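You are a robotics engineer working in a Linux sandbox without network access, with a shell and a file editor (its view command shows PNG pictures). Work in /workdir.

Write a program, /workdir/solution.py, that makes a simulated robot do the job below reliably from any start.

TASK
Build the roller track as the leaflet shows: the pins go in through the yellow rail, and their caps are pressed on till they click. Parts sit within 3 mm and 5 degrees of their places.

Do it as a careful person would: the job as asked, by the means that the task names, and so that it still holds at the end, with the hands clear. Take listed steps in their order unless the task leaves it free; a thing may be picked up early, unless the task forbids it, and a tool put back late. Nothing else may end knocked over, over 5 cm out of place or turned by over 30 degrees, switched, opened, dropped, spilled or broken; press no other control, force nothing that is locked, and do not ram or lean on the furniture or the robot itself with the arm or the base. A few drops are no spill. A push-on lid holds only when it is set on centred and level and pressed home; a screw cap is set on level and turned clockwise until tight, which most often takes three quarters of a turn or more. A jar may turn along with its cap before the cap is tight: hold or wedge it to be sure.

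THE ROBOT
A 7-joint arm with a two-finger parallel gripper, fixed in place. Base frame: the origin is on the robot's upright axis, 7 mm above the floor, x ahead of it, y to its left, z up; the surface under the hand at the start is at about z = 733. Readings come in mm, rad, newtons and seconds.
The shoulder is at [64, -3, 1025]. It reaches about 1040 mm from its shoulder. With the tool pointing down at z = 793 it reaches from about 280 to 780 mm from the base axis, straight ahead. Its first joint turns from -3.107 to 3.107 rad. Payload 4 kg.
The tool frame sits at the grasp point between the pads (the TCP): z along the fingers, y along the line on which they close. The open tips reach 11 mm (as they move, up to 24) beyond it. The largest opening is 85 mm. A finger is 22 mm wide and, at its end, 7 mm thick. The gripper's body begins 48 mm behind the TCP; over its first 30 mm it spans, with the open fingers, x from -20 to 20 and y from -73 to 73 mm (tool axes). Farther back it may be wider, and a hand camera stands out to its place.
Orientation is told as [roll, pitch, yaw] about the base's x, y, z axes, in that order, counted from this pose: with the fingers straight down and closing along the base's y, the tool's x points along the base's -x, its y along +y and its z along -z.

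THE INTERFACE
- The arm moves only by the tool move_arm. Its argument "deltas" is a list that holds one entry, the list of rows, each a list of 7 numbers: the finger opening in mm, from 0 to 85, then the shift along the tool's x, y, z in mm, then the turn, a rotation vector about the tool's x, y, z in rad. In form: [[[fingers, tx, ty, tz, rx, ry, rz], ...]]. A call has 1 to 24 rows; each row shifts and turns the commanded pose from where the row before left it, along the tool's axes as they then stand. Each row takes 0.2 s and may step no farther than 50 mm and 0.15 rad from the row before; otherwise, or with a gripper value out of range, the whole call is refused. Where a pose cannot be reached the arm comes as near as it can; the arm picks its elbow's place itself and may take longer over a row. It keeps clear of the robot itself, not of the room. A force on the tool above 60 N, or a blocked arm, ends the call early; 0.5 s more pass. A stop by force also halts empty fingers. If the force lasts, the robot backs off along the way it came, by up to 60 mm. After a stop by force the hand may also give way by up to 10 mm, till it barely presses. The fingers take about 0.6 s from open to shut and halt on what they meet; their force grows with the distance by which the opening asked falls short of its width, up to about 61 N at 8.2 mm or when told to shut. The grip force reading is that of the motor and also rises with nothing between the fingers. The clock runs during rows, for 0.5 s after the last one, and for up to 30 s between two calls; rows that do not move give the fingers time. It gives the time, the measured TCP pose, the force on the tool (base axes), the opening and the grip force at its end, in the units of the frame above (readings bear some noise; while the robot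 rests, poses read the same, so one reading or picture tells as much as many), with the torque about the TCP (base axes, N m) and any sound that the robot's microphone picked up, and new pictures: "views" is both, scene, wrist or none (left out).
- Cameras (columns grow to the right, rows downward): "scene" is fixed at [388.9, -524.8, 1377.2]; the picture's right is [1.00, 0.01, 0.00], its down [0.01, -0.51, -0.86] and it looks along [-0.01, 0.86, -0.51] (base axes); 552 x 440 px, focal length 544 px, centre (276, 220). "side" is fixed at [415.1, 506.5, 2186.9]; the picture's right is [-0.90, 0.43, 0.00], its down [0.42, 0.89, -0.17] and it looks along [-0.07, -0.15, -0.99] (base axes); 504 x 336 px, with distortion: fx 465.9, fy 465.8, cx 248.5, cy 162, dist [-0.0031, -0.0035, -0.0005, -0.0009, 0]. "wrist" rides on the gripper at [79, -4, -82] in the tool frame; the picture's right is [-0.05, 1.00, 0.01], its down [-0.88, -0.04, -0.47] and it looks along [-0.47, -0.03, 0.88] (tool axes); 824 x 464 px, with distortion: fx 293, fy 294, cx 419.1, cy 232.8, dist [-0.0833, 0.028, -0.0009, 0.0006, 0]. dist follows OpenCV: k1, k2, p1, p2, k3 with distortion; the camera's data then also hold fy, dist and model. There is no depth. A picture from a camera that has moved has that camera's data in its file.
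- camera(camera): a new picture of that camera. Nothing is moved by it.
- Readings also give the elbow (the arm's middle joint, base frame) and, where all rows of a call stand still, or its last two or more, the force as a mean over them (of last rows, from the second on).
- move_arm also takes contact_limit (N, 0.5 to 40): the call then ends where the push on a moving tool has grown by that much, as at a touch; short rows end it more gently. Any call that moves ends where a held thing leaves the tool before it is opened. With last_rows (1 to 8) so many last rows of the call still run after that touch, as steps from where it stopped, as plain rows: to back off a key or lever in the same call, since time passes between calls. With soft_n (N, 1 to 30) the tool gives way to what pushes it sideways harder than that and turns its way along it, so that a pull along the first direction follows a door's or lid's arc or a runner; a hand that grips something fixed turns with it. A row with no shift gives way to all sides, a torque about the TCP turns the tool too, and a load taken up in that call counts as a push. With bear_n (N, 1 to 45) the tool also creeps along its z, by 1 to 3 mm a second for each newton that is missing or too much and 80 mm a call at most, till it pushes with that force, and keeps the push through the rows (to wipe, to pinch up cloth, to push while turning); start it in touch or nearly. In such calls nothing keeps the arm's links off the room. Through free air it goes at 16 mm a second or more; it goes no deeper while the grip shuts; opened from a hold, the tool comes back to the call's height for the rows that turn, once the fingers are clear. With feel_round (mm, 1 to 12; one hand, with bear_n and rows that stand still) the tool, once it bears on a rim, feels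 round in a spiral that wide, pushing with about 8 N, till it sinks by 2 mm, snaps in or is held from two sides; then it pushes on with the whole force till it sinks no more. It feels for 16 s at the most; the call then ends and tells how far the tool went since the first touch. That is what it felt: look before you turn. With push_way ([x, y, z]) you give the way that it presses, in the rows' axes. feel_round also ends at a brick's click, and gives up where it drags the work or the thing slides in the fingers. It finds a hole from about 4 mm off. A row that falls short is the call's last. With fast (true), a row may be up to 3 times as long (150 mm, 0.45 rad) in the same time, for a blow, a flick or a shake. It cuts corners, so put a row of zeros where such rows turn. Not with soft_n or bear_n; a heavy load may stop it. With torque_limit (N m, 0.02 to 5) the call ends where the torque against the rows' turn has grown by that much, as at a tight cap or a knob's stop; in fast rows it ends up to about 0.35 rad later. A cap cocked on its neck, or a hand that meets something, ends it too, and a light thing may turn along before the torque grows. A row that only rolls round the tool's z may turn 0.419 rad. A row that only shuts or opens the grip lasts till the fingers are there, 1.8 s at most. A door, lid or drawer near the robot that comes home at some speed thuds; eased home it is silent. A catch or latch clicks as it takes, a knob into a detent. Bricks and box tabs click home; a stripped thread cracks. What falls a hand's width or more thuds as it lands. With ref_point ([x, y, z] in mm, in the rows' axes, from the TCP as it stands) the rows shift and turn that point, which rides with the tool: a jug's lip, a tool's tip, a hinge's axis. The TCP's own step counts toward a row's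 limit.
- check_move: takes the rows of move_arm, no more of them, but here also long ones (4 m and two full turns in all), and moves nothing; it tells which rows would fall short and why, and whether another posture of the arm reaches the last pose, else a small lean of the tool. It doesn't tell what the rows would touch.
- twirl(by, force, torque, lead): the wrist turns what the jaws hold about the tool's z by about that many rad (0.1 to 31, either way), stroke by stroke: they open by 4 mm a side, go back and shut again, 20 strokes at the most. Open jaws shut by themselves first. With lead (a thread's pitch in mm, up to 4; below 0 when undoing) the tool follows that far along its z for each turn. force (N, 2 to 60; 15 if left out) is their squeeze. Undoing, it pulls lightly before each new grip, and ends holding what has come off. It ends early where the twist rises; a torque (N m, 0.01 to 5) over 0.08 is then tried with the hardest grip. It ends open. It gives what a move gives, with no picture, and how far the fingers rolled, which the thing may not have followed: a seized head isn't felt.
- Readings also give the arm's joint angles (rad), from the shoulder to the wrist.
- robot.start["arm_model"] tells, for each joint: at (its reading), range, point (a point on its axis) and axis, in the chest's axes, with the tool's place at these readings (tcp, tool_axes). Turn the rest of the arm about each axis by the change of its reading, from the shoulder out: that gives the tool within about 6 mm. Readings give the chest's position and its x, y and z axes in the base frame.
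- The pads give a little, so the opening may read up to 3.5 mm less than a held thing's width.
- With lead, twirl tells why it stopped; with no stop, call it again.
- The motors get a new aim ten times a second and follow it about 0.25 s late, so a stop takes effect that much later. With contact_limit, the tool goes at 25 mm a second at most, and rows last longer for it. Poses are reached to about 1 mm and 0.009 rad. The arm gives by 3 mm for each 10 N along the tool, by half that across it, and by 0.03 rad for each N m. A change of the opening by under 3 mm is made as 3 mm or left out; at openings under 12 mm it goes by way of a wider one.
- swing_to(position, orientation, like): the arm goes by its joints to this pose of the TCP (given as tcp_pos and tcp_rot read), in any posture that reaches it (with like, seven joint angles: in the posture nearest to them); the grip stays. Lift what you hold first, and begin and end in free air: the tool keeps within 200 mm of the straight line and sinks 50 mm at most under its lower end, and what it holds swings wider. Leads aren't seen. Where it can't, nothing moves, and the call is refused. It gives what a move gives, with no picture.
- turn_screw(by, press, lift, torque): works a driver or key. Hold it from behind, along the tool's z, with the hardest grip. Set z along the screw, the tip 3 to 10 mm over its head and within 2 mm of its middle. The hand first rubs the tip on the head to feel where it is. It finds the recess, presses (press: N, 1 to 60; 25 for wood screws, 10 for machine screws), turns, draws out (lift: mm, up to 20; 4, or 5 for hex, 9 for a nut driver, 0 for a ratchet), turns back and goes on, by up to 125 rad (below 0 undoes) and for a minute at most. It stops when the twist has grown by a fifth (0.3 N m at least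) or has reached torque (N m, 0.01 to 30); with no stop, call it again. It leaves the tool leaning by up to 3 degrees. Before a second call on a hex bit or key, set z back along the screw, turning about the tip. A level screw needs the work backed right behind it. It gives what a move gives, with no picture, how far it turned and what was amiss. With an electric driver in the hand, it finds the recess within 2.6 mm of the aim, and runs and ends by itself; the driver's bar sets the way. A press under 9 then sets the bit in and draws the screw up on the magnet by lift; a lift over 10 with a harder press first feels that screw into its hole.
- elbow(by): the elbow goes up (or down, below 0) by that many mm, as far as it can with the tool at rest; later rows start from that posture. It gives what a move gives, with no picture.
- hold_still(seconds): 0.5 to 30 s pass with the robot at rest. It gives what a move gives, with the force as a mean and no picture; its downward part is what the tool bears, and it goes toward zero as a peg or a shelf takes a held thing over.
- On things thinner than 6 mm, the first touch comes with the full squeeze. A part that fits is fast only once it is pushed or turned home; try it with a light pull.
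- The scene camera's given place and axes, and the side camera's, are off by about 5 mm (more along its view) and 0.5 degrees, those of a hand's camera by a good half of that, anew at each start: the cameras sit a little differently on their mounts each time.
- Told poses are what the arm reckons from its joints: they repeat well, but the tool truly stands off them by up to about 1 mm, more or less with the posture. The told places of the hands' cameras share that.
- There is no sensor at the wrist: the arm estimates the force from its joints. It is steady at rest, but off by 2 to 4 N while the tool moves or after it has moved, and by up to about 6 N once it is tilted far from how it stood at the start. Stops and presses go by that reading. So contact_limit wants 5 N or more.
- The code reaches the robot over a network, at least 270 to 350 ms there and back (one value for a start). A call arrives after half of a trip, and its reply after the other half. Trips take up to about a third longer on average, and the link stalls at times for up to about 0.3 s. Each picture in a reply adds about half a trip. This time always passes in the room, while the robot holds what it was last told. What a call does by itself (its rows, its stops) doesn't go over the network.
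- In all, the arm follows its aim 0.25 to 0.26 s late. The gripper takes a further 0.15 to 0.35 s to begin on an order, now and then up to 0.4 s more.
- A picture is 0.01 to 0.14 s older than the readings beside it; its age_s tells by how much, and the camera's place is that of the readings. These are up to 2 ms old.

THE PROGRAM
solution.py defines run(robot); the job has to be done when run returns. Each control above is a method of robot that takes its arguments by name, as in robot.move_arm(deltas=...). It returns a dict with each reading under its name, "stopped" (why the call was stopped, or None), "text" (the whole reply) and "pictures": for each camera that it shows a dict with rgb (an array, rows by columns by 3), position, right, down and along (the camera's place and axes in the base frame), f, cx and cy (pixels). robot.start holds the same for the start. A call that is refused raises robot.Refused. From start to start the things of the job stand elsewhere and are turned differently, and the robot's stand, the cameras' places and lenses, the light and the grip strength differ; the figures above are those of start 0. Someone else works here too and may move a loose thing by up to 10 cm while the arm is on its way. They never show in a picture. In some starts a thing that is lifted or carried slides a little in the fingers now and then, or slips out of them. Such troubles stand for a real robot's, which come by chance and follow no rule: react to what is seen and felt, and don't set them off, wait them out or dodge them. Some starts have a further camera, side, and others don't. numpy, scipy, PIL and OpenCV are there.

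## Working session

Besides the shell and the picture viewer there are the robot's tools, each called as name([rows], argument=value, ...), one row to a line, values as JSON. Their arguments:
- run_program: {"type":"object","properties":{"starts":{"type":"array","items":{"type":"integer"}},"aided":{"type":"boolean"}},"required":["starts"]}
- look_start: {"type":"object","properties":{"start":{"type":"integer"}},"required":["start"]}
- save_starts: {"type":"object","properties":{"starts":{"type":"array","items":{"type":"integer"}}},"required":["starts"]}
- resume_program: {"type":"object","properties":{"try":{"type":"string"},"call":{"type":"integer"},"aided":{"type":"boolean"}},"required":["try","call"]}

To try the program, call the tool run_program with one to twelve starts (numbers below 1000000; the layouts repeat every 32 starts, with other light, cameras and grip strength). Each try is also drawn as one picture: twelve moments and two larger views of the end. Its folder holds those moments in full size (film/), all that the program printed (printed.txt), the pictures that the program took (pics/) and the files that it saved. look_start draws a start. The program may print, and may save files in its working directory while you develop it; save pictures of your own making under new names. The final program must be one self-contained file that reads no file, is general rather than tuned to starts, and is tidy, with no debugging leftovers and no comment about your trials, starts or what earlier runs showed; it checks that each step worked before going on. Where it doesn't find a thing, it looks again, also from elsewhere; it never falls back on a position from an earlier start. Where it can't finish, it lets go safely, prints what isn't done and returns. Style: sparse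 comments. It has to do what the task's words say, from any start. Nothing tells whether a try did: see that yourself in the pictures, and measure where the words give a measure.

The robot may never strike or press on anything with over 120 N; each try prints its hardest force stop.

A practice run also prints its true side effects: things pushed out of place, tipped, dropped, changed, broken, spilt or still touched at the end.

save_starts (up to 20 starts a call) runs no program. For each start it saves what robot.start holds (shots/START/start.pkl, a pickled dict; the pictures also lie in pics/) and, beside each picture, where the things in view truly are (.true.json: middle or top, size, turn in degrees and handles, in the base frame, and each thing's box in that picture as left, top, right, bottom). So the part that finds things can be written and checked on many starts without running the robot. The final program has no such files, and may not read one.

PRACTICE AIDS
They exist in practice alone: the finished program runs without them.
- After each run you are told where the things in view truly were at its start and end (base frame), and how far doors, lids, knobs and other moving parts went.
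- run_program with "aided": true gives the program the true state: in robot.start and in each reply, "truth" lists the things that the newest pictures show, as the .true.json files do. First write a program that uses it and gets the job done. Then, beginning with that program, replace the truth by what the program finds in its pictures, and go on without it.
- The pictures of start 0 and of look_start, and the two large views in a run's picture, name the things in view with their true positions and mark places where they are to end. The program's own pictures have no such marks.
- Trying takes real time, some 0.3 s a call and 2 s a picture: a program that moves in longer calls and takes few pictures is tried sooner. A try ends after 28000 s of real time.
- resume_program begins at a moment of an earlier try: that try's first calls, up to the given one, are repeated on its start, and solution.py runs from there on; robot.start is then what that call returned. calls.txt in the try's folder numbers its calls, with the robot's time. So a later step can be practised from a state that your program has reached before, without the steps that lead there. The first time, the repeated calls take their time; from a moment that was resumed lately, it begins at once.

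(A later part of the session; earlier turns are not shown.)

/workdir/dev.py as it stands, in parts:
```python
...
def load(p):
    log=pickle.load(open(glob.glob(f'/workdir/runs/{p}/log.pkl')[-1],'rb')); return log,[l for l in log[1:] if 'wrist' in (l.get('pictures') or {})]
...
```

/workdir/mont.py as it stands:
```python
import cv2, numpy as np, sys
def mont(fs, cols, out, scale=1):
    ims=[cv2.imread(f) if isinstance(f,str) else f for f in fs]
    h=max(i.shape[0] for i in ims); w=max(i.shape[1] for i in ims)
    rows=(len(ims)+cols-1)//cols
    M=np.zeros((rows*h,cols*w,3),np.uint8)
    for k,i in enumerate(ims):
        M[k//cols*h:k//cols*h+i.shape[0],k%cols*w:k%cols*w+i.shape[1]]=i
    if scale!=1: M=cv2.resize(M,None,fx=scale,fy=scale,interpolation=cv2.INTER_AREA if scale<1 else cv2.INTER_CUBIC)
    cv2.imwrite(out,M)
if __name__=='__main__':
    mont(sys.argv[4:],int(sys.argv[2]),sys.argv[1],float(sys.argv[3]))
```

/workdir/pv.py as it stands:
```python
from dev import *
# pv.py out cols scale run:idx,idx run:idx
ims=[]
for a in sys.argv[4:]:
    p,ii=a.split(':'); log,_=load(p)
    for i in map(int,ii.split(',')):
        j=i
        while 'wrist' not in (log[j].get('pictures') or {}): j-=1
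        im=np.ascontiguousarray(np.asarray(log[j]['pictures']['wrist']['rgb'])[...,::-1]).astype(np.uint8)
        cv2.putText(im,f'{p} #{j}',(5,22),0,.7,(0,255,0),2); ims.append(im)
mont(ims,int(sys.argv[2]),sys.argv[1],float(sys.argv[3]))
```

run_program(starts=[33,35,73,44,82,88], aided=true)

```text
start 33: the program crashed; ended at 12 s after 7 calls; force stops 0; side effects: none; picture: runs/018_start33/film.png
truly, at the start (base frame, mm): roller middle [684.0, -14.0, 782.0], turned 58.0 degrees; axle pin middle [290.0, 399.0, 775.0], turned -65.0 degrees; roller middle [716.0, 36.0, 782.0], turned 147.0 degrees; axle pin middle [331.0, 428.0, 775.0], turned -46.0 degrees; roller middle [749.0, 86.0, 782.0], turned 147.0 degrees; axle pin middle [372.0, 457.0, 775.0], turned -65.0 degrees; roller middle [782.0, 137.0, 782.0], turned -124.0 degrees; axle pin middle [414.0, 485.0, 775.0], turned -46.0 degrees; axle cap middle [418.0, 283.0, 781.0], turned -84.0 degrees; axle cap middle [448.0, 317.0, 781.0], turned -134.0 degrees; axle cap middle [479.0, 351.0, 781.0], turned -138.0 degrees; axle cap middle [509.0, 385.0, 781.0], turned 158.0 degrees
truly, at the end (base frame, mm): roller middle [684.0, -14.0, 782.0], turned 58.0 degrees; axle pin middle [290.0, 399.0, 775.0], turned -65.0 degrees; roller middle [716.0, 36.0, 782.0], turned 147.0 degrees; axle pin middle [331.0, 428.0, 775.0], turned -46.0 degrees; roller middle [749.0, 86.0, 782.0], turned 147.0 degrees; axle pin middle [372.0, 457.0, 775.0], turned -65.0 degrees; roller middle [782.0, 137.0, 782.0], turned -124.0 degrees; axle pin middle [414.0, 485.0, 775.0], turned -46.0 degrees; axle cap middle [418.0, 283.0, 781.0], turned -84.0 degrees; axle cap middle [448.0, 317.0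, 781.0], turned -134.0 degrees; axle cap middle [479.0, 351.0, 781.0], turned -138.0 degrees; axle cap middle [509.0, 385.0, 781.0], turned 158.0 degrees; cap board middle [463.0, 334.0, 761.0], turned -42.0 degrees; roller board middle [733.0, 61.0, 761.0], turned -33.0 degrees; leaflet middle [815.0, 434.0, 874.0], turned -40.0 degrees; pin board middle [347.0, 449.0, 759.0], turned -55.0 degrees
calls 8 pics 5 time 12.3 cpu 2
Traceback (most recent call last):
  File "solution.py", line 1255, in run
    try: _run(r)
         ~~~~^^^
  File "solution.py", line 1217, in run
    Job(robot).build()
    ~~~~~~~~~~~~~~~~^^
  File "solution.py", line 1206, in build
    self.find_frame()
    ~~~~~~~~~~~~~~~^^
  File "solution.py", line 798, in find_frame
    views = [arm.look()] + [self.view_from(*station) for station in (
                            ~~~~~~~~~~~~~~^^^^^^^^^^
  File "solution.py", line 772, in view_from
    self.travel(arm.within_reach(frame.middle + np.array([along, across, up]) @ frame.axes, axes), axes)
    ~~~~~~~~~~~^^^^^^^^^^^^^^^^^^^^^^^^^^^^^^^^^^^^^^^^^^^^^^^^^^^^^^^^^^^^^^^^^^^^^^^^^^^^^^^^^^^^^^^^^
  File "solution.py", line 764, in travel
    raise Setback(ended)
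<run_path>.Setback: out of reach, approached as far as the arm can

start 35: the program ran to its end; ended at 843 s after 451 calls; force stops 0; side effects: none; picture: runs/018_start35/film.png
truly, at the start (base frame, mm): roller middle [245.0, 381.0, 774.0], turned -152.0 degrees; axle pin middle [631.0, -55.0, 767.0], turned -1.0 degrees; roller middle [298.0, 409.0, 774.0], turned 28.0 degrees; axle pin middle [678.0, -35.0, 767.0], turned -2.0 degrees; roller middle [352.0, 437.0, 774.0], turned -153.0 degrees; axle pin middle [724.0, -15.0, 767.0], turned -131.0 degrees; roller middle [406.0, 464.0, 774.0], turned -152.0 degrees; axle pin middle [770.0, 6.0, 767.0], turned -131.0 degrees; axle cap middle [469.0, 247.0, 773.0], turned 37.0 degrees; axle cap middle [507.0, 273.0, 773.0], turned 37.0 degrees; axle cap middle [545.0, 299.0, 773.0], turned 32.0 degrees; axle cap middle [583.0, 325.0, 773.0], turned 36.0 degrees; roller board middle [325.0, 423.0, 753.0], turned -63.0 degrees
truly, at the end (base frame, mm): roller middle [661.0, 243.0, 783.0], turned 39.0 degrees; axle pin middle [663.0, 241.0, 783.0], turned -140.0 degrees; roller middle [619.0, 209.0, 783.0], turned -140.0 degrees; axle pin middle [621.0, 206.0, 783.0], turned -140.0 degrees; roller middle [577.0, 174.0, 783.0], turned -141.0 degrees; axle pin middle [579.0, 172.0, 783.0], turned 39.0 degrees; roller middle [535.0, 139.0, 782.0], turned -141.0 degrees; axle pin middle [537.0, 137.0, 783.0], turned 39.0 degrees; axle cap middle [628.0, 284.0, 783.0], turned -141.0 degrees; axle cap middle [586.0, 249.0, 783.0], turned -141.0 degrees; axle cap middle [544.0, 215.0, 783.0], turned -141.0 degrees; axle cap middle [502.0, 180.0, 783.0], turned -141.0 degrees; cap board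 middle [526.0, 286.0, 753.0], turned -56.0 degrees; pin board middle [697.0, -18.0, 751.0], turned -67.0 degrees; leaflet middle [889.0, 328.0, 864.0], turned -29.0 degrees; roller board middle [325.0, 423.0, 753.0], turned -63.0 degrees
calls 452 pics 89 time 842.5 cpu 21

start 73: the program ran to its end; ended at 611 s after 347 calls; force stops 0; side effects: none; picture: runs/018_start73/film.png
truly, at the start (base frame, mm): roller middle [729.0, 63.0, 775.0], turned -146.0 degrees; axle pin middle [389.0, 453.0, 768.0], turned -54.0 degrees; roller middle [778.0, 97.0, 775.0], turned 40.0 degrees; axle pin middle [432.0, 478.0, 768.0], turned -64.0 degrees; roller middle [827.0, 130.0, 775.0], turned -146.0 degrees; axle pin middle [474.0, 504.0, 768.0], turned -54.0 degrees; roller middle [877.0, 163.0, 775.0], turned 36.0 degrees; axle pin middle [517.0, 529.0, 768.0], turned -64.0 degrees; axle cap middle [489.0, 320.0, 772.0], turned -26.0 degrees; axle cap middle [529.0, 353.0, 772.0], turned -16.0 degrees; axle cap middle [569.0, 386.0, 772.0], turned -86.0 degrees; axle cap middle [609.0, 419.0, 772.0], turned -76.0 degrees
truly, at the end (base frame, mm): roller middle [676.0, 281.0, 783.0], turned 40.0 degrees; axle pin middle [678.0, 279.0, 784.0], turned -140.0 degrees; roller middle [635.0, 246.0, 783.0], turned 40.0 degrees; axle pin middle [637.0, 244.0, 784.0], turned -140.0 degrees; roller middle [594.0, 211.0, 783.0], turned 41.0 degrees; axle pin middle [596.0, 209.0, 784.0], turned -140.0 degrees; roller middle [554.0, 175.0, 783.0], turned 40.0 degrees; axle pin middle [517.0, 530.0, 768.0], turned -30.0 degrees; axle cap middle [489.0, 320.0, 772.0], turned -26.0 degrees; axle cap middle [529.0, 353.0, 772.0], turned -16.0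 degrees; axle cap middle [569.0, 386.0, 772.0], turned -86.0 degrees; axle cap middle [609.0, 419.0, 772.0], turned -76.0 degrees; cap board middle [549.0, 370.0, 753.0], turned -51.0 degrees; leaflet middle [916.0, 437.0, 876.0], turned -51.0 degrees; pin board middle [449.0, 498.0, 752.0], turned -59.0 degrees; roller board middle [803.0, 114.0, 754.0], turned -56.0 degrees
Trying again: out of reach, approached as far as the arm can
Trying again: out of reach, approached as far as the arm can
Trying again: out of reach, approached as far as the arm can
Trying again: out of reach, approached as far as the arm can
Trying again: out of reach, approached as far as the arm can
Trying again: out of reach, approached as far as the arm can
Trying again: out of reach, approached as far as the arm can
Trying again: out of reach, approached as far as the arm can
Trying again: out of reach, approached as far as the arm can
Not done: a pin cannot be fitted
calls 348 pics 103 time 611.1 cpu 19

start 44: the program ran to its end; ended at 1184 s after 624 calls; force stops 0; side effects: track cap is still touched; picture: runs/018_start44/film.png
truly, at the start (base frame, mm): roller middle [540.0, 110.0, 770.0], turned -136.0 degrees; axle pin middle [171.0, 475.0, 764.0], turned -85.0 degrees; roller middle [584.0, 150.0, 770.0], turned -137.0 degrees; axle pin middle [204.0, 513.0, 764.0], turned -52.0 degrees; roller middle [628.0, 190.0, 770.0], turned -135.0 degrees; axle pin middle [250.0, 541.0, 764.0], turned -160.0 degrees; roller middle [672.0, 231.0, 770.0], turned -136.0 degrees; axle pin middle [270.0, 587.0, 764.0], turned 2.0 degrees; axle cap middle [300.0, 297.0, 770.0], turned -149.0 degrees; axle cap middle [325.0, 335.0, 770.0], turned -125.0 degrees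; axle cap middle [350.0, 373.0, 770.0], turned -125.0 degrees; axle cap middle [375.0, 411.0, 770.0], turned 4.0 degrees; roller board middle [606.0, 170.0, 750.0], turned -47.0 degrees; cap board middle [337.0, 354.0, 750.0], turned -33.0 degrees
truly, at the end (base frame, mm): roller middle [507.0, 347.0, 779.0], turned -140.0 degrees; axle pin middle [509.0, 344.0, 780.0], turned -140.0 degrees; roller middle [466.0, 312.0, 779.0], turned -140.0 degrees; axle pin middle [468.0, 310.0, 780.0], turned -140.0 degrees; roller middle [383.0, 243.0, 779.0], turned -140.0 degrees; axle pin middle [469.0, 225.0, 775.0], turned -6.0 degrees; roller middle [424.0, 276.0, 787.0], turned 3.0 degrees; axle pin middle [385.0, 240.0, 780.0], turned -140.0 degrees; axle cap middle [474.0, 386.0, 780.0], turned 40.0 degrees; axle cap middle [432.0, 352.0, 780.0], turned 41.0 degrees; axle cap middle [377.0, 335.0, 777.0], turned 40.0 degrees; axle cap middle [374.0, 412.0, 770.0], turned 62.0 degrees; cap board middle [337.0, 354.0, 750.0], turned -33.0 degrees; pin board middle [215.0, 537.0, 748.0], turned -41.0 degrees; roller board middle [605.0, 169.0, 750.0], turned -47.0 degrees; leaflet middle [737.0, 476.0, 879.0], turned -59.0 degrees
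Trying again: the cap did not click
Trying again: the cap did not click
Trying again: the cap did not click
Trying again: the cap did not click
Trying again: the cap did not click
Trying again: the cap did not click
Trying again: the cap did not click
Trying again: the cap did not click
Trying again: the cap did not click
Not done: a cap cannot be fitted
calls 625 pics 120 time 1184.2 cpu 26

start 82: the program ran to its end; ended at 768 s after 422 calls; force stops 0; side effects: none; picture: runs/018_start82/film.png
truly, at the start (base frame, mm): roller middle [177.0, 332.0, 785.0], turned -124.0 degrees; axle pin middle [697.0, -53.0, 771.0], turned -176.0 degrees; roller middle [215.0, 379.0, 785.0], turned -126.0 degrees; axle pin middle [709.0, 15.0, 778.0], turned -89.0 degrees; roller middle [254.0, 426.0, 785.0], turned 47.0 degrees; axle pin middle [691.0, 65.0, 778.0], turned 57.0 degrees; roller middle [293.0, 473.0, 785.0], turned 51.0 degrees; axle pin middle [687.0, 115.0, 778.0], turned 3.0 degrees; axle cap middle [373.0, 372.0, 783.0], turned 124.0 degrees; axle cap middle [400.0, 413.0, 783.0], turned 126.0 degrees; axle cap middle [426.0, 453.0, 783.0], turned 125.0 degrees; axle cap middle [452.0, 494.0, 783.0], turned 112.0 degrees; pin board middle [685.0, 39.0, 762.0], turned 4.0 degrees
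truly, at the end (base frame, mm): roller middle [530.0, 258.0, 794.0], turned 41.0 degrees; axle pin middle [490.0, 220.0, 794.0], turned -139.0 degrees; roller middle [488.0, 223.0, 794.0], turned 41.0 degrees; axle pin middle [408.0, 148.0, 794.0], turned -139.0 degrees; roller middle [447.0, 186.0, 794.0], turned -139.0 degrees; axle pin middle [532.0, 256.0, 794.0], turned -139.0 degrees; roller middle [406.0, 150.0, 794.0], turned -139.0 degrees; axle pin middle [449.0, 184.0, 794.0], turned -139.0 degrees; axle cap middle [495.0, 298.0, 794.0], turned -139.0 degrees; axle cap middle [453.0, 262.0, 794.0], turned -139.0 degrees; axle cap middle [412.0, 226.0, 794.0], turned 42.0 degrees; axle cap middle [371.0, 190.0, 794.0], turned -140.0 degrees; cap board middle [413.0, 433.0, 763.0], turned -33.0 degrees; roller board middle [234.0, 402.0, 764.0], turned -39.0 degrees; pin board middle [685.0, 39.0, 762.0], turned 4.0 degrees; leaflet middle [788.0, 381.0, 888.0], turned -53.0 degrees
calls 423 pics 89 time 767.8 cpu 22

start 88: the program ran to its end; ended at 809 s after 422 calls; force stops 0; side effects: none; picture: runs/018_start88/film.png
truly, at the start (base frame, mm): roller middle [658.0, 164.0, 767.0], turned 32.0 degrees; axle pin middle [239.0, 568.0, 760.0], turned 149.0 degrees; roller middle [608.0, 133.0, 767.0], turned 32.0 degrees; axle pin middle [194.0, 512.0, 753.0], turned -33.0 degrees; roller middle [559.0, 102.0, 767.0], turned 32.0 degrees; axle pin middle [172.0, 474.0, 753.0], turned -38.0 degrees; roller middle [510.0, 71.0, 767.0], turned -153.0 degrees; axle pin middle [157.0, 447.0, 760.0], turned 149.0 degrees; axle cap middle [300.0, 348.0, 767.0], turned 162.0 degrees; axle cap middle [317.0, 396.0, 767.0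], turned -57.0 degrees; axle cap middle [332.0, 445.0, 767.0], turned -71.0 degrees; axle cap middle [349.0, 493.0, 767.0], turned -43.0 degrees; pin board middle [204.0, 503.0, 744.0], turned 146.0 degrees; cap board middle [324.0, 420.0, 747.0], turned -18.0 degrees
truly, at the end (base frame, mm): roller middle [413.0, 239.0, 775.0], turned -138.0 degrees; axle pin middle [414.0, 237.0, 776.0], turned -138.0 degrees; roller middle [451.0, 275.0, 775.0], turned -138.0 degrees; axle pin middle [453.0, 273.0, 776.0], turned -138.0 degrees; roller middle [490.0, 310.0, 775.0], turned -138.0 degrees; axle pin middle [492.0, 308.0, 776.0], turned -138.0 degrees; roller middle [529.0, 346.0, 775.0], turned 42.0 degrees; axle pin middle [531.0, 343.0, 776.0], turned -138.0 degrees; axle cap middle [496.0, 383.0, 776.0], turned -151.0 degrees; axle cap middle [457.0, 348.0, 776.0], turned -138.0 degrees; axle cap middle [417.0, 313.0, 776.0], turned 93.0 degrees; axle cap middle [379.0, 277.0, 776.0], turned -138.0 degrees; cap board middle [324.0, 420.0, 747.0], turned -18.0 degrees; roller board middle [583.0, 117.0, 746.0], turned 122.0 degrees; leaflet middle [710.0, 445.0, 865.0], turned -58.0 degrees; pin board middle [204.0, 503.0, 744.0], turned 146.0 degrees
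calls 423 pics 89 time 808.4 cpu 21
```

```bash
cd /workdir && cat > joints.py <<'E'
from dev import *
p=sys.argv[1]; log,_=load(p)
a,b=int(sys.argv[2]),int(sys.argv[3])
for i in range(a,min(b+1,len(log))):
    l=log[i]; n,k=l.get('_call',('start',{})); d=k.get('deltas')
    print(i,l.get('_tag','')[-24:],len(d[0]) if d else n,np.array(l['tcp_pos']).round(),np.array(l['tcp_rot']),'q',np.array(l['joint angles']),[(x[:12],l[x]) for x in l if x.startswith('out of')])
E
python3 joints.py 018_start33 0 8; echo; python3 joints.py 017_start1 0 15; grep -n -m3 -B4 SETBACK runs/018_start73/notes.txt | cut -c1-200
```

```text
0  start [ 460.  -16. 1113.] [ 0. -0.  0.] q [ 2.19 -0.71  1.38  1.44  0.72  1.79  2.46] []
1 d_frame>view_from>travel 9 [593. 244. 938.] [-0.    0.01 -0.87] q [ 3.06 -1.01  1.92  1.13  0.91  1.53  1.33] []
2 _from>travel>raise_elbow elbow [594. 243. 938.] [ 0.    0.01 -0.87] q [ 3.06 -1.    1.93  1.14  0.91  1.53  1.33] [('out of reach', 'row 1')]
3 rame>view_from>travel>go 2 [593. 243. 937.] [ 0.    0.   -0.87] q [ 3.06 -1.    1.92  1.14  0.91  1.53  1.33] []
4 d_frame>view_from>travel 3 [564. 268. 857.] [-0.   -0.   -0.85] q [ 3.06 -1.14  1.85  1.33  1.08  1.43  1.15] []
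5 _from>travel>raise_elbow elbow [564. 268. 857.] [-0.   -0.   -0.85] q [ 3.06 -1.14  1.85  1.33  1.08  1.43  1.15] [('out of reach', 'row 1')]
6 rame>view_from>travel>go 2 [564. 268. 857.] [-0.   -0.   -0.85] q [ 3.06 -1.14  1.85  1.33  1.08  1.43  1.15] []
7 d_frame>view_from>travel 4 [565. 267. 856.] [ 0.01 -0.06 -0.85] q [ 3.06 -1.27  1.63  1.35  1.31  1.61  1.03] [('out of reach', 'row 1 (row 1: joint 1 at its end (1 is at the shoulder); short by 2.0 mm and 0.052 rad)')]

0  start [ 412.  205. 1099.] [0. 0. 0.] q [ 0.12  0.27 -0.56  1.41  0.14  1.5   2.48] []
1 d_frame>view_from>travel 6 [595. 238. 937.] [-0.01  0.   -0.79] q [ 0.27  0.77 -0.3   1.1   0.22  1.31  1.8 ] []
2 rame>view_from>travel>go 2 [594. 237. 937.] [-0.    0.   -0.78] q [ 0.27  0.77 -0.31  1.11  0.22  1.3   1.8 ] []
3 d_frame>view_from>travel 3 [578. 273. 840.] [-0.    0.   -0.89] q [ 0.35  0.86 -0.27  1.24  0.23  1.07  1.61] []
4 rame>view_from>travel>go 2 [577. 273. 840.] [ 0.    0.   -0.89] q [ 0.35  0.86 -0.27  1.25  0.23  1.06  1.62] []
5 d_frame>view_from>travel 4 [579. 273. 839.] [ 0.   -0.43 -0.89] q [ 0.7   0.86 -0.01  1.33  0.52  1.03  1.25] []
6 rame>view_from>travel>go 2 [578. 273. 837.] [-0.   -0.43 -0.89] q [ 0.7   0.86 -0.01  1.33  0.52  1.03  1.25] []
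7 view_from>travel>rise>go 1 [578. 273. 839.] [ 0.   -0.43 -0.89] q [ 0.7   0.86 -0.01  1.33  0.52  1.03  1.26] []
8 d_frame>view_from>travel 13 [580. 191. 865.] [ 0.    0.17 -2.46] q [ 0.36  0.65  0.07  1.57 -0.15  0.76  0.47] []
9 rame>view_from>travel>go 2 [580. 191. 865.] [ 0.    0.17 -2.46] q [ 0.36  0.65  0.07  1.57 -0.15  0.76  0.47] []
10 d_frame>view_from>travel 12 [637. 200. 895.] [-0.    0.    2.25] q [ 0.56  0.87  0.52  1.08 -0.41  1.29 -0.98] []
11 rame>view_from>travel>go 2 [637. 200. 895.] [-0.    0.    2.26] q [ 0.56  0.87  0.52  1.08 -0.41  1.29 -0.97] []
12 d_frame>view_from>travel 2 [660. 173. 839.] [-0.    0.    2.26] q [ 0.49  0.96  0.49  1.08 -0.43  1.2  -0.91] []
13 rame>view_from>travel>go 2 [660. 173. 840.] [-0.    0.    2.26] q [ 0.49  0.95  0.49  1.08 -0.43  1.2  -0.91] []
14 d_frame>view_from>travel 4 [660. 173. 839.] [ 0.   -0.44  2.26] q [ 0.19  1.15  0.3   0.69 -0.62  1.62 -0.84] []
15 rame>view_from>travel>go 2 [660. 172. 836.] [ 0.   -0.44  2.26] q [ 0.19  1.15  0.3   0.7  -0.62  1.61 -0.84] []
67-#252 seen pin [751.2 492.7 749.2] (<748,497,749.5 y309 s-0 @0.53>)
68-#254 pick pin <748,496,749.6 y309 s-0 @0.52> <748,496,749.6 y309 s-0 @0.55>
69-#254 grasp [-50.7 18.0 0.00] 28.06 -34.68
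70-#256   !! build>fit_one>pick>settle>go None {'out of reach, approached as far as the arm can': 'row 1 (row 1: joint 4 at its end (1 is at the shoulder); short by 4.0 mm and 0.0 rad)'}
71:#256 SETBACK out of reach, approached as far as the arm can
72-#265 seen pin [747.6 496.9 749.5] (<752,491,749.5 y129 s-1 @0.55>)
73-#267   !! build>fit_one>pick>travel>go None {'out of reach, approached as far as the arm can': 'row 3 (row 3: joint 4 at its end (1 is at the shoulder); short by 6.0 mm and 0.0 rad)'}
74:#267 SETBACK out of reach, approached as far as the arm can
75-#276 seen pin [752.0 491.1 749.5] (<751,493,749.1 y129 s-1 @0.55>)
76-#278   !! build>fit_one>pick>travel>go None {'out of reach, approached as far as the arm can': 'row 3 (row 3: joint 4 at its end (1 is at the shoulder); short by 8.0 mm and 0.0 rad)'}
77:#278 SETBACK out of reach, approached as far as the arm can
```

```bash
cd /workdir && sed -n '/guesses pin/,$p' runs/018_start44/notes.txt | grep -v -E 'local|grasp' | cut -c1-200 | awk '/guesses cap/{c=1} !c || (c && n++<75 && !/rock [0-9]/)'
```

```text
#129 guesses pin ((0.19 [169.9 472.3]) (0.20 [203.9 510.3]) (0.23 [252.2 536.1]) (0.24 [272.2 584.1]) (0.14 [292.0 277.0]) (0.13 [172.2 180.1]))
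#136 seen pin [169.9 472.3 763.7] (<203,513,763.8 y139 s0 @0.72 err[0.30 0.88 -0.17]> <249,541,764.7 y132 s0 @0.73 err[0.69 0.83 0.73]> <170,475,763.5 y139 s0 @0.85 err[0.60 0.46 -0.55]> <268,587,764.
#138 pick pin <170,475,763.7 y139 s-0 @0.84 err[0.91 0.42 -0.34]> <170,475,763.7 y139 s-0 @0.86 err[1.1 0.33 -0.34]>
#141 grip 21.30 21.17 60.80 [0.03 -0.23 0.02] [-0.94 -0.75 1.8]
#146 hold pin [0.35 -0.04 0.51] [0.00 0.00] 0.84 same [0.30 0.40 0.20] [0.00 0.00] 0.86
#149 pin in 13.83 (0 0) [0.16 0.02 -0.45] [-1.2 0.33 -0.30]
#150 pin in 99.86 () [1.1 0.00 -0.43] [-2.0 -2.7 -2.0]
#157 pushed 0.35 [-1.8 -10.2 1.1]
#166 seen pin [203.9 510.3 763.7] (<250,542,763.7 y132 s-0 @0.77 err[0.67 -0.12 -0.29]> <270,588,762.9 y139 s0 @0.77 err[0.95 0.62 -1.1]> <204,513,764.2 y139 s-0 @0.70 err[-0.12 0.15 0.17]>)
#168 pick pin <204,513,764.2 y139 s-0 @0.74 err[-0.13 0.15 0.19]> <204,513,764.2 y139 s-0 @0.84 err[-0.15 0.16 0.19]>
#171 grip 21.30 21.17 60.80 [0.36 0.36 0.16] [-1.4 -0.56 0.95]
#176 hold pin [-0.14 0.26 -0.63] [0.00 0.00] 0.83 same [-0.12 -0.41 -0.15] [0.00 0.00] 0.79
#178 pin in 12.99 (0 0) [-0.20 0.02 -0.02] [-0.48 -1.0 1.0]
#179 pin in 98.94 () [-0.20 0.00 0.76] [0.81 -1.2 -0.40]
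#186 pushed 0.13 [-0.90 -9.9 2.1]
#195 seen pin [252.2 536.1 763.7] (<270,588,763.2 y139 s0 @0.65 err[0.92 0.49 -0.79]> <250,542,764.1 y132 s-1 @0.73 err[0.43 -0.30 0.09]>)
#197 pick pin <250,542,764.1 y132 s-0 @0.71 err[0.54 -0.20 0.08]> <250,541,764.1 y132 s-0 @0.83 err[0.63 0.03 0.08]>
#200 grip 21.30 21.17 60.60 [-0.58 -0.57 -0.86] [-2.5 -1.3 2.2]
#205 hold pin [0.19 0.02 0.16] [0.00 0.01] 0.91 same [0.16 0.15 0.08] [0.00 0.01] 0.91
#210 pin in 13.93 (0 0) [-0.20 0.01 -0.38] [-1.0 -1.2 0.50]
#211   !! build>fit_one>insert_pin>push_to stopped in row 10: the held thing left the tool; the command 
#211 pin in 44.41 () [1.2 0.00 5.2] [-0.97 -1.1 -0.10]
#212   !! build>fit_one>insert_pin>push_to stopped in row 13: the force on the tool changed by as much  
#212 pin in 83.15 () [0.66 0.01 6.7] [-1.3 0.74 3.5]
#213   !! build>fit_one>insert_pin>push_to stopped in row 5: the force on the tool changed by as much a 
#213 pin in 88.97 () [1.5 0.01 7.9] [-1.5 0.87 2.8]
#214 pin in 93.35 () [3.2 0.00 8.4] [-0.78 -6.9 14.6]
#221   !! build>fit_one>insert_pin>push_pin_home stopped in row 9: the force on the tool changed by as much a 
#221 pushed 15.87 [-1.2 -0.31 1.7]
#222 pushed -0.20 [-1.7 -9.1 17.6]
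#231 seen pin [272.2 584.1 763.7] (<270,588,763.5 y139 s-0 @0.82 err[0.57 0.50 -0.46]>)
#233 pick pin <270,588,763.7 y139 s0 @0.80 err[0.51 0.41 -0.26]> <270,588,763.7 y139 s0 @0.84 err[0.55 0.28 -0.26]>
#238 grip 21.30 21.17 60.70 [0.08 -0.05 0.19] [-1.0 0.76 1.3]
#244 hold pin [0.11 0.22 -0.40] [0.01 -0.02] 0.82 same [0.25 -0.12 -0.11] [0.00 -0.02] 0.79
#249 pin in 13.38 (0 0) [0.11 0.02 -0.49] [-0.98 0.70 0.30]
#250 pin in 98.60 () [0.32 0.00 -0.59] [-1.9 -0.87 -0.60]
#257 pushed -0.37 [-3.4 -10.1 -0.40]
#259 guesses cap ((0.45 [302.4 300.0]) (0.47 [321.7 339.6]) (0.47 [347.7 375.6]) (0.48 [373.7 413.6]) (0.18 [675.8 209.3]) (0.18 [647.8 239.3]))
#266 seen cap [302.4 300.0 769.5] (<300,297,769.2 y148 s-0 @0.82 err[0.24 0.51 -0.77]> <325,335,769.4 y148 s1 @0.85 err[0.21 0.40 -0.56]> <349,374,768.6 y148 s1 @0.80 err[1.0 -0.09 -1.4]> <374,412,769
#268 pick cap <299,297,769.3 y148 s-0 @0.86 err[0.28 0.62 -0.67]> <299,297,769.3 y148 s-0 @0.93 err[0.36 0.66 -0.67]>
#271 grip 21.30 21.17 60.40 [0.55 0.11 -0.48] [-0.51 -0.97 1.5]
#276 hold cap [-0.10 0.62 0.45] [0.00 0.00] 0.68 same [-0.08 0.16 -0.00] [0.00 -0.00] 0.71
#280 over [0.56 -0.16 1.1] [-1.9 2.5 0.92]
#281 rests [0.36 -0.25 -0.66] [-2.6 0.41 6.9]
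#282 level [0.44 -0.53 -0.60] [-2.6 0.20 9.3]
#294   !! build>fit_one>press_cap>rock_on>go None {'heard': 'snap'}
#295 rocked [-0.01 -4.5 0.37] [-1.8 2.1 2.5]
#298 home cap 3 [-0.16 -0.44 0.00] 0.96
#305 seen cap [321.7 339.6 769.5] (<325,334,767.3 y328 s0 @0.68 err[0.34 -1.1 -2.7]> <375,411,768.9 y142 s2 @0.63 err[0.36 -0.28 -1.1]> <350,373,768.0 y147 s1 @0.71 err[0.05 0.45 -2.0]>)
#307 pick cap <325,334,767.9 y147 s0 @0.70 err[-0.53 1.1 -2.1]> <325,334,767.9 y147 s0 @0.80 err[-0.52 1.0 -2.1]>
#310 grip 21.30 21.17 60.90 [-0.09 -0.16 -0.14] [-0.68 -1.5 1.1]
#316 hold cap [0.13 0.72 0.07] [-0.00 0.02] 0.84 same [0.12 0.72 0.10] [-0.00 0.01] 0.82
#319 over [0.22 0.01 0.86] [-0.58 2.8 -0.29]
#320 rests [0.59 -0.18 -1.1] [-0.93 -0.48 6.0]
#321 level [0.33 -0.26 -1.4] [-2.4 -1.1 6.1]
#333   !! build>fit_one>press_cap>rock_on>go None {'heard': 'snap'}
#334 rocked [0.12 -3.3 0.04] [-1.1 1.4 1.8]
#337 home cap 2 [0.46 -0.72 0.00] 0.74
#344 seen cap [347.7 375.6 769.5] (<349,373,769.3 y148 s0 @0.84 err[1.2 -0.00 -0.70]> <374,411,769.8 y146 s1 @0.86 err[0.48 0.00 -0.16]>)
#346 pick cap <349,373,769.3 y148 s-0 @0.87 err[1.2 0.16 -0.74]> <349,372,769.3 y148 s-0 @0.96 err[1.3 0.25 -0.74]>
#349 grip 21.30 21.17 60.50 [-0.25 -0.22 -0.46] [-0.24 -0.65 2.3]
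#354 hold cap [-0.37 -1.1 -0.35] [-0.00 -0.01] 0.70 same [-0.37 -0.53 0.10] [-0.00 -0.00] 0.74
#358 over [0.04 -0.08 1.4] [-1.4 0.80 0.99]
#359 rests [0.03 0.06 -3.1] [-1.7 0.66 0.05]
#360 level [0.29 -0.56 -3.4] [0.18 0.01 0.35]
#362 rocked [0.47 -0.53 0.00] [-1.4 0.64 0.95]
#363 SETBACK the cap did not click
#368   !! build>fit_one>press_cap>push_pin_home stopped in row 1: the force on the tool changed by as much a 
#369   !! build>fit_one>press_cap>push_pin_home stopped in row 13: the force on the tool changed by as much  
#369 pushed 1.66 [-0.28 -0.94 1.3]
#370 pushed -1.35 [-1.3 -4.3 17.0]
#375 hold cap [-0.20 0.63 -0.20] [0.00 -0.01] 0.71 same [-0.19 0.58 -0.10] [0.00 -0.00] 0.77
#380 over [-0.62 -0.08 1.7] [0.86 2.1 -0.25]
#381 rests [-0.39 -0.27 -3.4] [0.28 1.4 0.62]
#382 level [0.22 0.13 -3.0] [-0.33 -0.18 -0.35]
#384 rocked [0.15 -0.13 0.20] [-0.47 1.5 0.44]
#385 SETBACK the cap did not click
#399 seen cap [348.7 372.5 769.3] (<349,373,769.1 y147 s1 @0.88 err[0.56 -0.36 -0.89]> <373,411,769.3 y146 s1 @0.81 err[0.73 0.16 -0.72]>)
#401 pick cap <349,373,769.2 y147 s1 @0.91 err[0.60 -0.38 -0.85]> <349,373,769.2 y147 s1 @0.91 err[0.68 -0.37 -0.85]>
#405 grip 21.30 21.17 60.90 [-0.01 -0.10 -0.25] [0.25 1.2 1.8]
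#412   !! build>fit_one>press_cap>push_pin_home stopped in row 11: the force on the tool changed by as much  
#412 pushed 9.18 [-3.0 -0.18 0.80]
#413 pushed -0.05 [-0.93 -6.0 15.4]
#418 hold cap [-0.24 -0.61 4.1] [-0.00 -0.04] 0.95 same [0.06 0.23 -0.03] [0.00 -0.00] 0.31
#424 over [0.02 0.46 2.0] [-1.3 2.9 -1.0]
#425 rests [-0.26 -0.49 -3.3] [-1.3 0.09 1.1]
#426 level [-0.27 -0.24 -3.4] [-2.2 0.94 0.70]
#428 rocked [0.41 -0.11 0.40] [-0.01 -1.6 -0.12]
#429 SETBACK the cap did not click
#434   !! build>fit_one>press_cap>push_pin_home stopped in row 1: the force on the tool changed by as much a 
#435   !! build>fit_one>press_cap>push_pin_home stopped in row 10: the force on the tool changed by as much  
#435 pushed 10.38 [-0.98 -1.0 2.9]
#436 pushed -1.87 [1.7 -6.8 14.2]
#441 hold cap [0.22 0.00 0.26] [-0.00 -0.01] 0.74 same [0.16 -0.15 0.03] [0.00 -0.00] 0.74
#447 over [0.18 0.34 1.9] [-1.0 1.6 0.24]
#448 rests [-0.12 -0.32 -3.1] [-0.98 -0.61 0.46]
#449 level [0.32 -0.46 -3.1] [-1.9 -0.25 1.1]
#451 rocked [1.1 -0.55 0.00] [-1.8 0.30 -1.9]
#452 SETBACK the cap did not click
#466 seen cap [348.6 372.7 769.2] (<350,372,769.7 y147 s0 @0.88 err[0.87 0.62 -0.34]> <373,412,768.9 y148 s0 @0.86 err[1.2 0.09 -1.1]>)
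#468 pick cap <350,372,769.6 y147 s0 @0.90 err[0.89 0.60 -0.36]> <350,372,769.6 y147 s0 @0.94 err[0.87 0.56 -0.36]>
#471 grip 20.50 21.17 60.90 [-0.03 -0.44 0.06] [-2.5 0.12 1.3]
#478   !! build>fit_one>press_cap>push_pin_home stopped in row 8: the force on the tool changed by as much a 
#478 pushed 14.56 [-1.4 0.52 1.3]
```

```bash
cd /workdir && python3 show.py 018_start44 205 215 | cut -c1-200; python3 -c "
from dev import *
log,_=load('018_start44'); print(log[211]['text'][-400:])
for i in (205,211,219): print(i,[t for t in log[i].get('truth',[]) if t['name'] in ('axle pin','roller') and 400<t['centre'][0]<480 and t['centre'][1]<290])"; grep -E 'guesses pin|seen pin' runs/018_start73/notes.txt | head -6 | cut -c1-330; python3 pv.py v/a.png 2 0.8 018_start44:354,375 018_start73:248,254
```

```text
205 ild>fit_one>insert_pin>travel>go t390.2 3 {'views': 'wrist'} [532.4 149.7 818.9] [ 0.   -0.29  2.27] F [-0.7  0.1 -0.7] w 21.3 
206 ild>fit_one>insert_pin>settle>go t391.9 3 {} [529.7 151.9 805.9] [-0.   -0.28  2.27] F [-1.1  0.   0.1] w 21.3 
207 ild>fit_one>insert_pin>settle>go t393.3 2 {} [529.9 151.9 806. ] [-0.   -0.28  2.27] F [-1.1 -0.1  0.1] w 21.3 
208 ild>fit_one>insert_pin>settle>go t394.6 2 {} [530.9 151.6 805.2] [-0.   -0.28  2.27] F [-0.8 -0.6 -0.5] w 21.3 
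209 ild>fit_one>insert_pin>settle>go t395.9 2 {} [530.9 151.6 805.4] [-0.   -0.28  2.27] F [-0.9 -0.6 -0.6] w 21.3 
210 build>fit_one>insert_pin>push_to t398.6 9 {'contact_limit': 16} [519.3 164.1 802. ] [-0.   -0.3   2.27] F [ 0.  -1.6  0.5] w 21.3 
211 build>fit_one>insert_pin>push_to t401.6 22 {'contact_limit': 16} [501.9 187.  803.8] [-0.01 -0.33  2.28] F [ 0.  -1.5 -0.1] w 0.0 stopped in row 10: the held thing left the tool; t
212 build>fit_one>insert_pin>push_to t405.2 14 {'contact_limit': 16} [477.1 214.9 804.9] [-0.01 -0.33  2.27] F [-1.5 -0.3  3.5] w 0.0 stopped in row 13: the force on the tool changed b
213 build>fit_one>insert_pin>push_to t407.5 5 {'contact_limit': 16} [474.1 219.7 806. ] [ 0.   -0.33  2.26] F [-1.7 -0.3  2.8] w 0.0 stopped in row 5: the force on the tool changed by
214 build>fit_one>insert_pin>push_to t409.2 4 {'contact_limit': 16} [472.8 224.  806.3] [-0.01 -0.34  2.28] F [ 3.9 -5.8 14.6] w 0.0 
215 >fit_one>insert_pin>release>jaws t411.3 3 {} [472.7 224.1 805.8] [-0.01 -0.33  2.28] F [-1.6  0.2  0.7] w 12.2 
.48, 0.24, 0.16]
gripper_width: 0.0
gripper_force: 44.3
joint angles: [0.286, 0.787, 0.126, 1.587, -0.457, 0.99, -0.759]
elbow: [348.0, 79.1, 1321.0]
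joints allow a turn about the tool's z of: [2.793, -5.061]
chest position: [-0.1, 0.2, 1024.7]
chest axes: [[1.0, 0.0, 0.0], [0.0, 1.0, 0.0], [0.0, 0.0, 1.0]]
stopped in row 10: the held thing left the tool; the commanded pose is now the measured one
205 [{'name': 'roller', 'centre': [425.0, 277.0, 779.0], 'size': [33.0, 33.0, 77.0], 'yaw': -140.0, 'tilt': 90, 'foot_top_z': [761.0, 796.0]}]
211 [{'name': 'axle pin', 'centre': [463.0, 231.0, 777.0], 'size': [21.0, 21.0, 115.0], 'yaw': -51.0, 'tilt': 79, 'foot_top_z': [756.0, 798.0]}, {'name': 'roller', 'centre': [425.0, 277.0, 787.0], 'size': [33.0, 33.0, 77.0], 'yaw': -51.0, 'tilt': 99, 'foot_top_z': [765.0, 810.0]}]
219 [{'name': 'axle pin', 'centre': [464.0, 230.0, 777.0], 'size': [21.0, 21.0, 115.0], 'yaw': -47.0, 'tilt': 79, 'foot_top_z': [756.0, 798.0]}, {'name': 'roller', 'centre': [424.0, 276.0, 787.0], 'size': [33.0, 33.0, 77.0], 'yaw': -38.0, 'tilt': 99, 'foot_top_z': [765.0, 810.0]}]
#124 guesses pin ((0.22 [390.4 447.7]) (0.24 [434.4 473.7]) (0.26 [478.0 495.7]) (0.26 [518.0 527.7]) (0.15 [541.1 138.9]) (0.14 [722.4 499.7]))
#131 seen pin [390.4 447.7 768.3] (<474,504,767.4 y121 s-0 @0.76 err[0.30 -0.46 -0.55]> <432,479,767.1 y121 s-0 @0.76 err[1.1 -0.09 -0.94]> <389,453,767.2 y121 s-0 @0.83 err[0.28 0.16 -0.77]> <517,531,767.0 y121 s-0 @0.77 err[1.4 -1.2 -1.0]>)
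#161 seen pin [434.4 473.7 768.3] (<474,505,767.5 y121 s-0 @0.80 err[0.36 -0.54 -0.47]> <517,530,767.8 y121 s-0 @0.79 err[0.22 -0.05 -0.19]> <432,479,767.8 y121 s-0 @0.78 err[0.70 -0.01 -0.16]>)
#199 seen pin [478.0 495.7 768.3] (<517,530,767.3 y121 s-0 @0.73 err[0.02 -0.15 -0.73]> <474,504,767.6 y121 s-0 @0.78 err[0.04 -0.37 -0.37]>)
#232 seen pin [518.0 527.7 768.3] (<535,501,767.3 y121 s0 @0.41>)
#238 seen pin [541.1 138.9 768.3] ()
```

View /workdir/v/a.png

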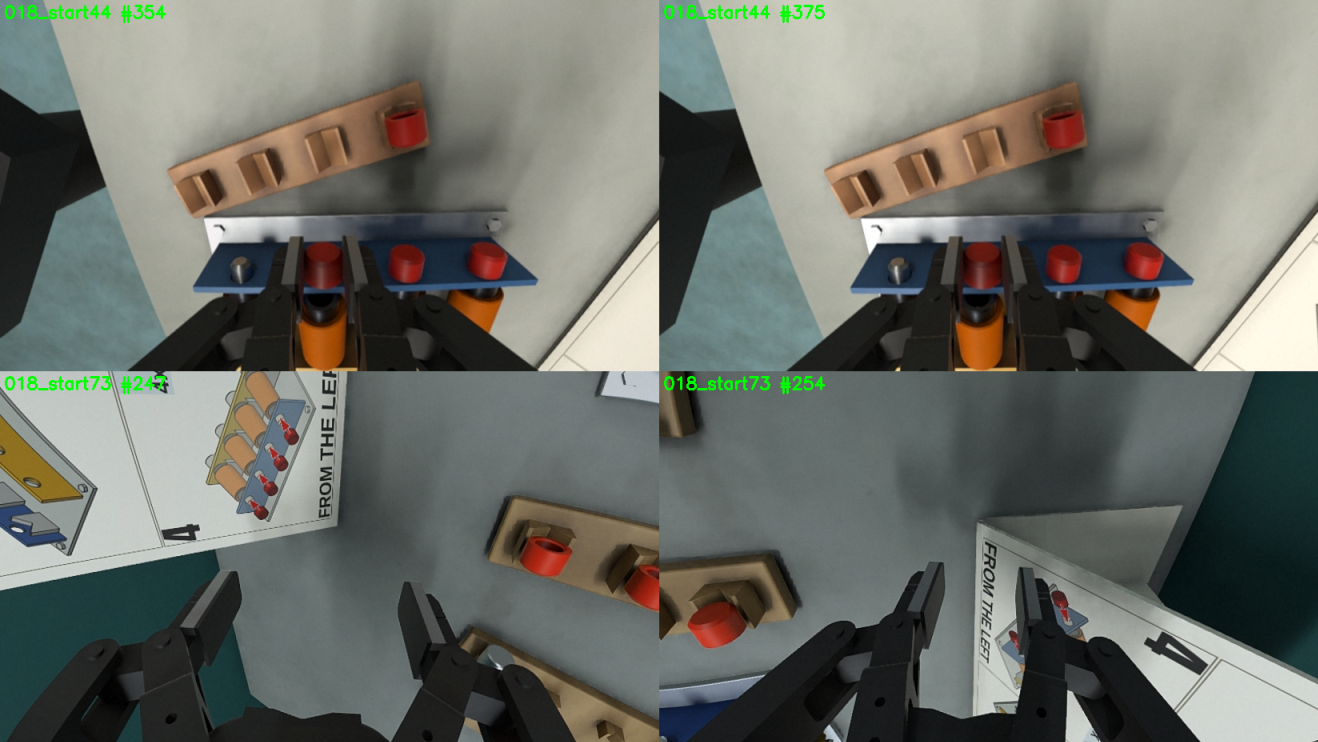

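save_starts(starts=[100,101,102,103,104,105,106,107,108,109,110,111,112,113,114,115,116,117,118,119])

```text
shots/100: start.pkl, pics/000_scene.true.json, pics/000_wrist.true.json, pics/000_side.true.json
shots/101: start.pkl, pics/000_scene.true.json, pics/000_wrist.true.json, pics/000_side.true.json
shots/102: start.pkl, pics/000_scene.true.json, pics/000_wrist.true.json, pics/000_side.true.json
shots/103: start.pkl, pics/000_scene.true.json, pics/000_wrist.true.json, pics/000_side.true.json
shots/104: start.pkl, pics/000_scene.true.json, pics/000_wrist.true.json, pics/000_side.true.json
shots/105: start.pkl, pics/000_scene.true.json, pics/000_wrist.true.json, pics/000_side.true.json
shots/106: start.pkl, pics/000_scene.true.json, pics/000_wrist.true.json, pics/000_side.true.json
shots/107: start.pkl, pics/000_scene.true.json, pics/000_wrist.true.json, pics/000_side.true.json
shots/108: start.pkl, pics/000_scene.true.json, pics/000_wrist.true.json, pics/000_side.true.json
shots/109: start.pkl, pics/000_scene.true.json, pics/000_wrist.true.json, pics/000_side.true.json
shots/110: start.pkl, pics/000_scene.true.json, pics/000_wrist.true.json, pics/000_side.true.json
shots/111: start.pkl, pics/000_scene.true.json, pics/000_wrist.true.json, pics/000_side.true.json
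shots/112: start.pkl, pics/000_scene.true.json, pics/000_wrist.true.json, pics/000_side.true.json
shots/113: start.pkl, pics/000_scene.true.json, pics/000_wrist.true.json, pics/000_side.true.json
shots/114: start.pkl, pics/000_scene.true.json, pics/000_wrist.true.json, pics/000_side.true.json
shots/115: start.pkl, pics/000_scene.true.json, pics/000_wrist.true.json, pics/000_side.true.json
shots/116: start.pkl, pics/000_scene.true.json, pics/000_wrist.true.json, pics/000_side.true.json
shots/117: start.pkl, pics/000_scene.true.json, pics/000_wrist.true.json, pics/000_side.true.json
shots/118: start.pkl, pics/000_scene.true.json, pics/000_wrist.true.json, pics/000_side.true.json
shots/119: start.pkl, pics/000_scene.true.json, pics/000_wrist.true.json, pics/000_side.true.json
```

```bash
cd /workdir
python3 - <<'E'
from dev import *
for s in list(range(32))+list(range(100,120)):
    st=pickle.load(open(f'shots/{s}/start.pkl','rb')); q=np.array(st['joint angles'])
    if abs(q[2])>.6 or q[1]<0 or s>112: print(s,np.array(st['tcp_pos']).round(),np.array(st['tcp_rot']),q)
print(st['arm_model'])
E
for s in 35 82 88; do echo == $s; grep -E 'SETBACK|met |pushed|pin in|snap' runs/018_start$s/notes.txt | cut -c1-70 | sed 's/build>fit_one>//' | paste - - - ; done
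```

```text
2 [ 555.    4. 1010.] [ 0. -0.  0.] [-0.62  0.82 -1.33  1.33  0.79  1.56  2.52]
4 [ 436.  146. 1076.] [0. 0. 0.] [-0.38  0.41 -1.11  1.48  0.36  1.48  2.41]
6 [ 464.  183. 1059.] [0. 0. 0.] [-0.08  0.43 -0.78  1.4   0.3   1.43  2.45]
14 [ 460.   10. 1058.] [0. 0. 0.] [-0.82  0.76 -1.67  1.54  0.76  1.66  2.35]
16 [ 541.  -50. 1001.] [-0. -0. -0.] [ 0.38  0.52  0.79  1.44 -0.37  1.33 -2.71]
19 [ 500. -102.  995.] [0. 0. 0.] [ 0.28  0.45  0.77  1.57 -0.32  1.26 -2.61]
20 [ 459.  -34. 1077.] [ 0. -0. -0.] [ 2.14 -0.76  1.38  1.54  0.75  1.72  2.45]
26 [ 541.   49. 1008.] [ 0.  0. -0.] [-0.43  0.61 -0.94  1.38  0.49  1.39  2.63]
28 [ 455.   62. 1041.] [0. 0. 0.] [-0.61  0.43 -1.12  1.58  0.4   1.38  2.59]
31 [ 459.  -29. 1096.] [ 0.  0. -0.] [ 2.16 -0.74  1.37  1.49  0.74  1.77  2.46]
105 [ 448.  106. 1108.] [ 0. -0.  0.] [-0.49  0.4  -1.14  1.4   0.36  1.57  2.52]
106 [ 460.    1. 1085.] [-0.  0.  0.] [-0.85  0.67 -1.59  1.47  0.67  1.67  2.46]
109 [ 423.  180. 1048.] [0. 0. 0.] [-0.01  0.3  -0.62  1.56  0.18  1.34  2.5 ]
110 [ 405.  160. 1068.] [0. 0. 0.] [-0.18  0.25 -0.78  1.58  0.18  1.39  2.52]
111 [ 444.  118. 1062.] [0. 0. 0.] [-0.46  0.42 -1.13  1.52  0.38  1.44  2.46]
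113 [ 356.  298. 1039.] [ 0.  0. -0.] [ 0.68  0.28 -0.13  1.55  0.04  1.31  2.31]
114 [ 258.  348. 1065.] [ 0.  0. -0.] [ 1.01  0.22 -0.05  1.54  0.01  1.38  2.08]
115 [ 168.  400. 1067.] [ 0.  0. -0.] [ 1.31  0.25  0.    1.5  -0.    1.39  1.84]
116 [ 440.   -3. 1084.] [ 0. -0.  0.] [ 2.13 -0.66  1.41  1.58  0.65  1.66  2.44]
117 [ 230.  398. 1090.] [0. 0. 0.] [ 1.32  0.29  0.22  1.38 -0.06  1.48  2.04]
118 [  11.  459. 1026.] [ 0.  0. -0.] [ 1.66  0.38 -0.01  1.44  0.    1.32  1.46]
119 [ 296.  331. 1036.] [0. 0. 0.] [ 0.94  0.25 -0.01  1.6   0.    1.29  2.19]
{'at': [0.94056, 0.2529, -0.00942, 1.59645, 0.00157, 1.29381, 2.19196], 'range': [[-3.05433, 3.05433], [-2.19911, 2.19911], [-3.05433, 3.05433], [0.03491, 2.53073], [-3.05433, 3.05433], [-2.04204, 2.04204], [-3.05433, 3.05433]], 'point': [[60.0, 0.0, -128.4], [64.3, -3.2, 0.0], [100.5, 35.6, 203.7], [126.4, 81.8, 407.4], [237.7, 248.6, 350.1], [296.8, 331.6, 321.0], [296.4, 331.5, 153.5]], 'axis': [[0.0, 0.0, 1.0], [-0.8079, 0.5894, 0.0], [-0.1475, -0.2021, -0.9682], [-0.8132, 0.582, 0.0024], [-0.559, -0.7823, 0.2749], [-0.8135, 0.5816, 0.0008], [0.0015, 0.0008, 1.0]], 'slides': [False, False, False, False, False, False, False], 'tcp': [296.1, 331.4, 11.5], 'tool_axes': [[-1.0, -0.0004, 0.0015], [-0.0004, 1.0, -0.0008], [-0.0015, -0.0008, -1.0]]}
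== 35
#153 pin in 12.99 (0 0) [-0.15 0.02 -0.10] [-0.38 -0.47 -0.60]	#154 pin in 99.35 () [-0.09 0.00 -0.01] [-0.03 -1.8 -2.8]	#161 pushed -0.57 [1.9 -8.6 0.50]
#185 pin in 13.27 (0 0) [-0.22 0.02 -0.27] [0.77 0.79 -1.8]	#186 pin in 92.18 () [-0.55 0.00 -0.21] [3.5 -8.0 -4.6]	#193 pushed -0.24 [2.5 -7.6 0.60]
#216 pin in 14.17 (0 0) [-0.75 0.02 0.11] [0.03 1.8 -1.1]	#217 pin in 99.11 () [0.09 0.00 0.10] [0.05 0.22 -1.7]	#224 pushed -0.05 [1.4 -8.7 0.90]
#246 pin in 13.00 (0 0) [0.42 0.02 -0.60] [-0.28 1.4 0.20]	#247 pin in 98.81 () [0.13 0.00 -0.36] [-3.7 -0.09 0.70]	#254 pushed -0.18 [2.5 -8.5 2.2]
#294   !! press_cap>rock_on>go None {'heard': 'snap'}	#353   !! press_cap>rock_on>go None {'heard': 'snap'}	#400   !! press_cap>rock_on>go None {'heard': 'snap'}
#444   !! press_cap>rock_on>go None {'heard': 'snap'}		
== 82
#146 pin in 14.13 (0 0) [0.13 0.02 -0.60] [-0.16 -1.9 -1.3]	#147 pin in 99.07 () [0.65 0.00 -0.39] [-0.44 -0.81 -3.0]	#154 pushed -0.04 [0.54 -2.7 -1.0]
#178 pin in 14.18 (0 0) [0.25 0.01 0.91] [-1.0 -1.9 -2.0]	#179 pin in 99.02 () [0.27 0.00 0.01] [-1.8 -0.69 -3.3]	#186 pushed -0.04 [0.37 -11.5 -0.20]
#210 pin in 13.94 (0 0) [0.28 0.02 0.03] [-0.48 -2.2 -2.7]	#211 pin in 98.25 () [0.69 0.00 -0.41] [-2.5 -1.2 -3.1]	#218 pushed -0.19 [0.35 -10.3 -1.0]
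#241 pin in 14.50 (0 0) [0.28 0.01 0.44] [-1.2 -1.2 -0.70]	#242 pin in 98.88 () [0.27 0.00 -0.24] [-3.4 -1.6 -4.5]	#249 pushed -0.20 [1.7 -11.0 0.40]
#290   !! press_cap>rock_on>go None {'heard': 'snap'}	#332   !! press_cap>rock_on>go None {'heard': 'snap'}	#375   !! press_cap>rock_on>go None {'heard': 'snap'}
#415   !! press_cap>rock_on>go None {'heard': 'snap'}		
== 88
#140 pin in 14.08 (0 0) [0.29 0.01 0.32] [-0.46 1.9 -3.1]	#141 pin in 91.87 () [0.11 0.00 0.05] [0.10 -8.6 -5.4]	#148 pushed -0.05 [-1.1 -6.9 -0.20]
#171 pin in 13.82 (0 0) [0.07 0.01 -0.13] [2.0 0.89 -2.5]	#172 pin in 99.44 () [-0.45 0.00 0.07] [0.77 1.5 -5.1]	#179 pushed -0.17 [-0.56 -8.1 -0.10]
#204 pin in 13.71 (0 0) [0.12 0.01 -0.48] [-1.5 1.2 -1.0]	#205 pin in 99.67 () [0.20 0.00 -0.58] [-2.0 -0.46 -0.80]	#212 pushed 0.04 [-1.4 -8.9 0.30]
#239 pin in 14.02 (0 0) [0.37 0.01 0.47] [-1.3 0.36 -2.8]	#240 pin in 99.04 () [0.16 0.00 0.09] [-2.9 2.0 -7.7]	#247 pushed 0.16 [-0.99 -10.7 -0.90]
#288   !! press_cap>rock_on>go None {'heard': 'snap'}	#333   !! press_cap>rock_on>go None {'heard': 'snap'}	#375   !! press_cap>rock_on>go None {'heard': 'snap'}
#415   !! press_cap>rock_on>go None {'heard': 'snap'}		
```

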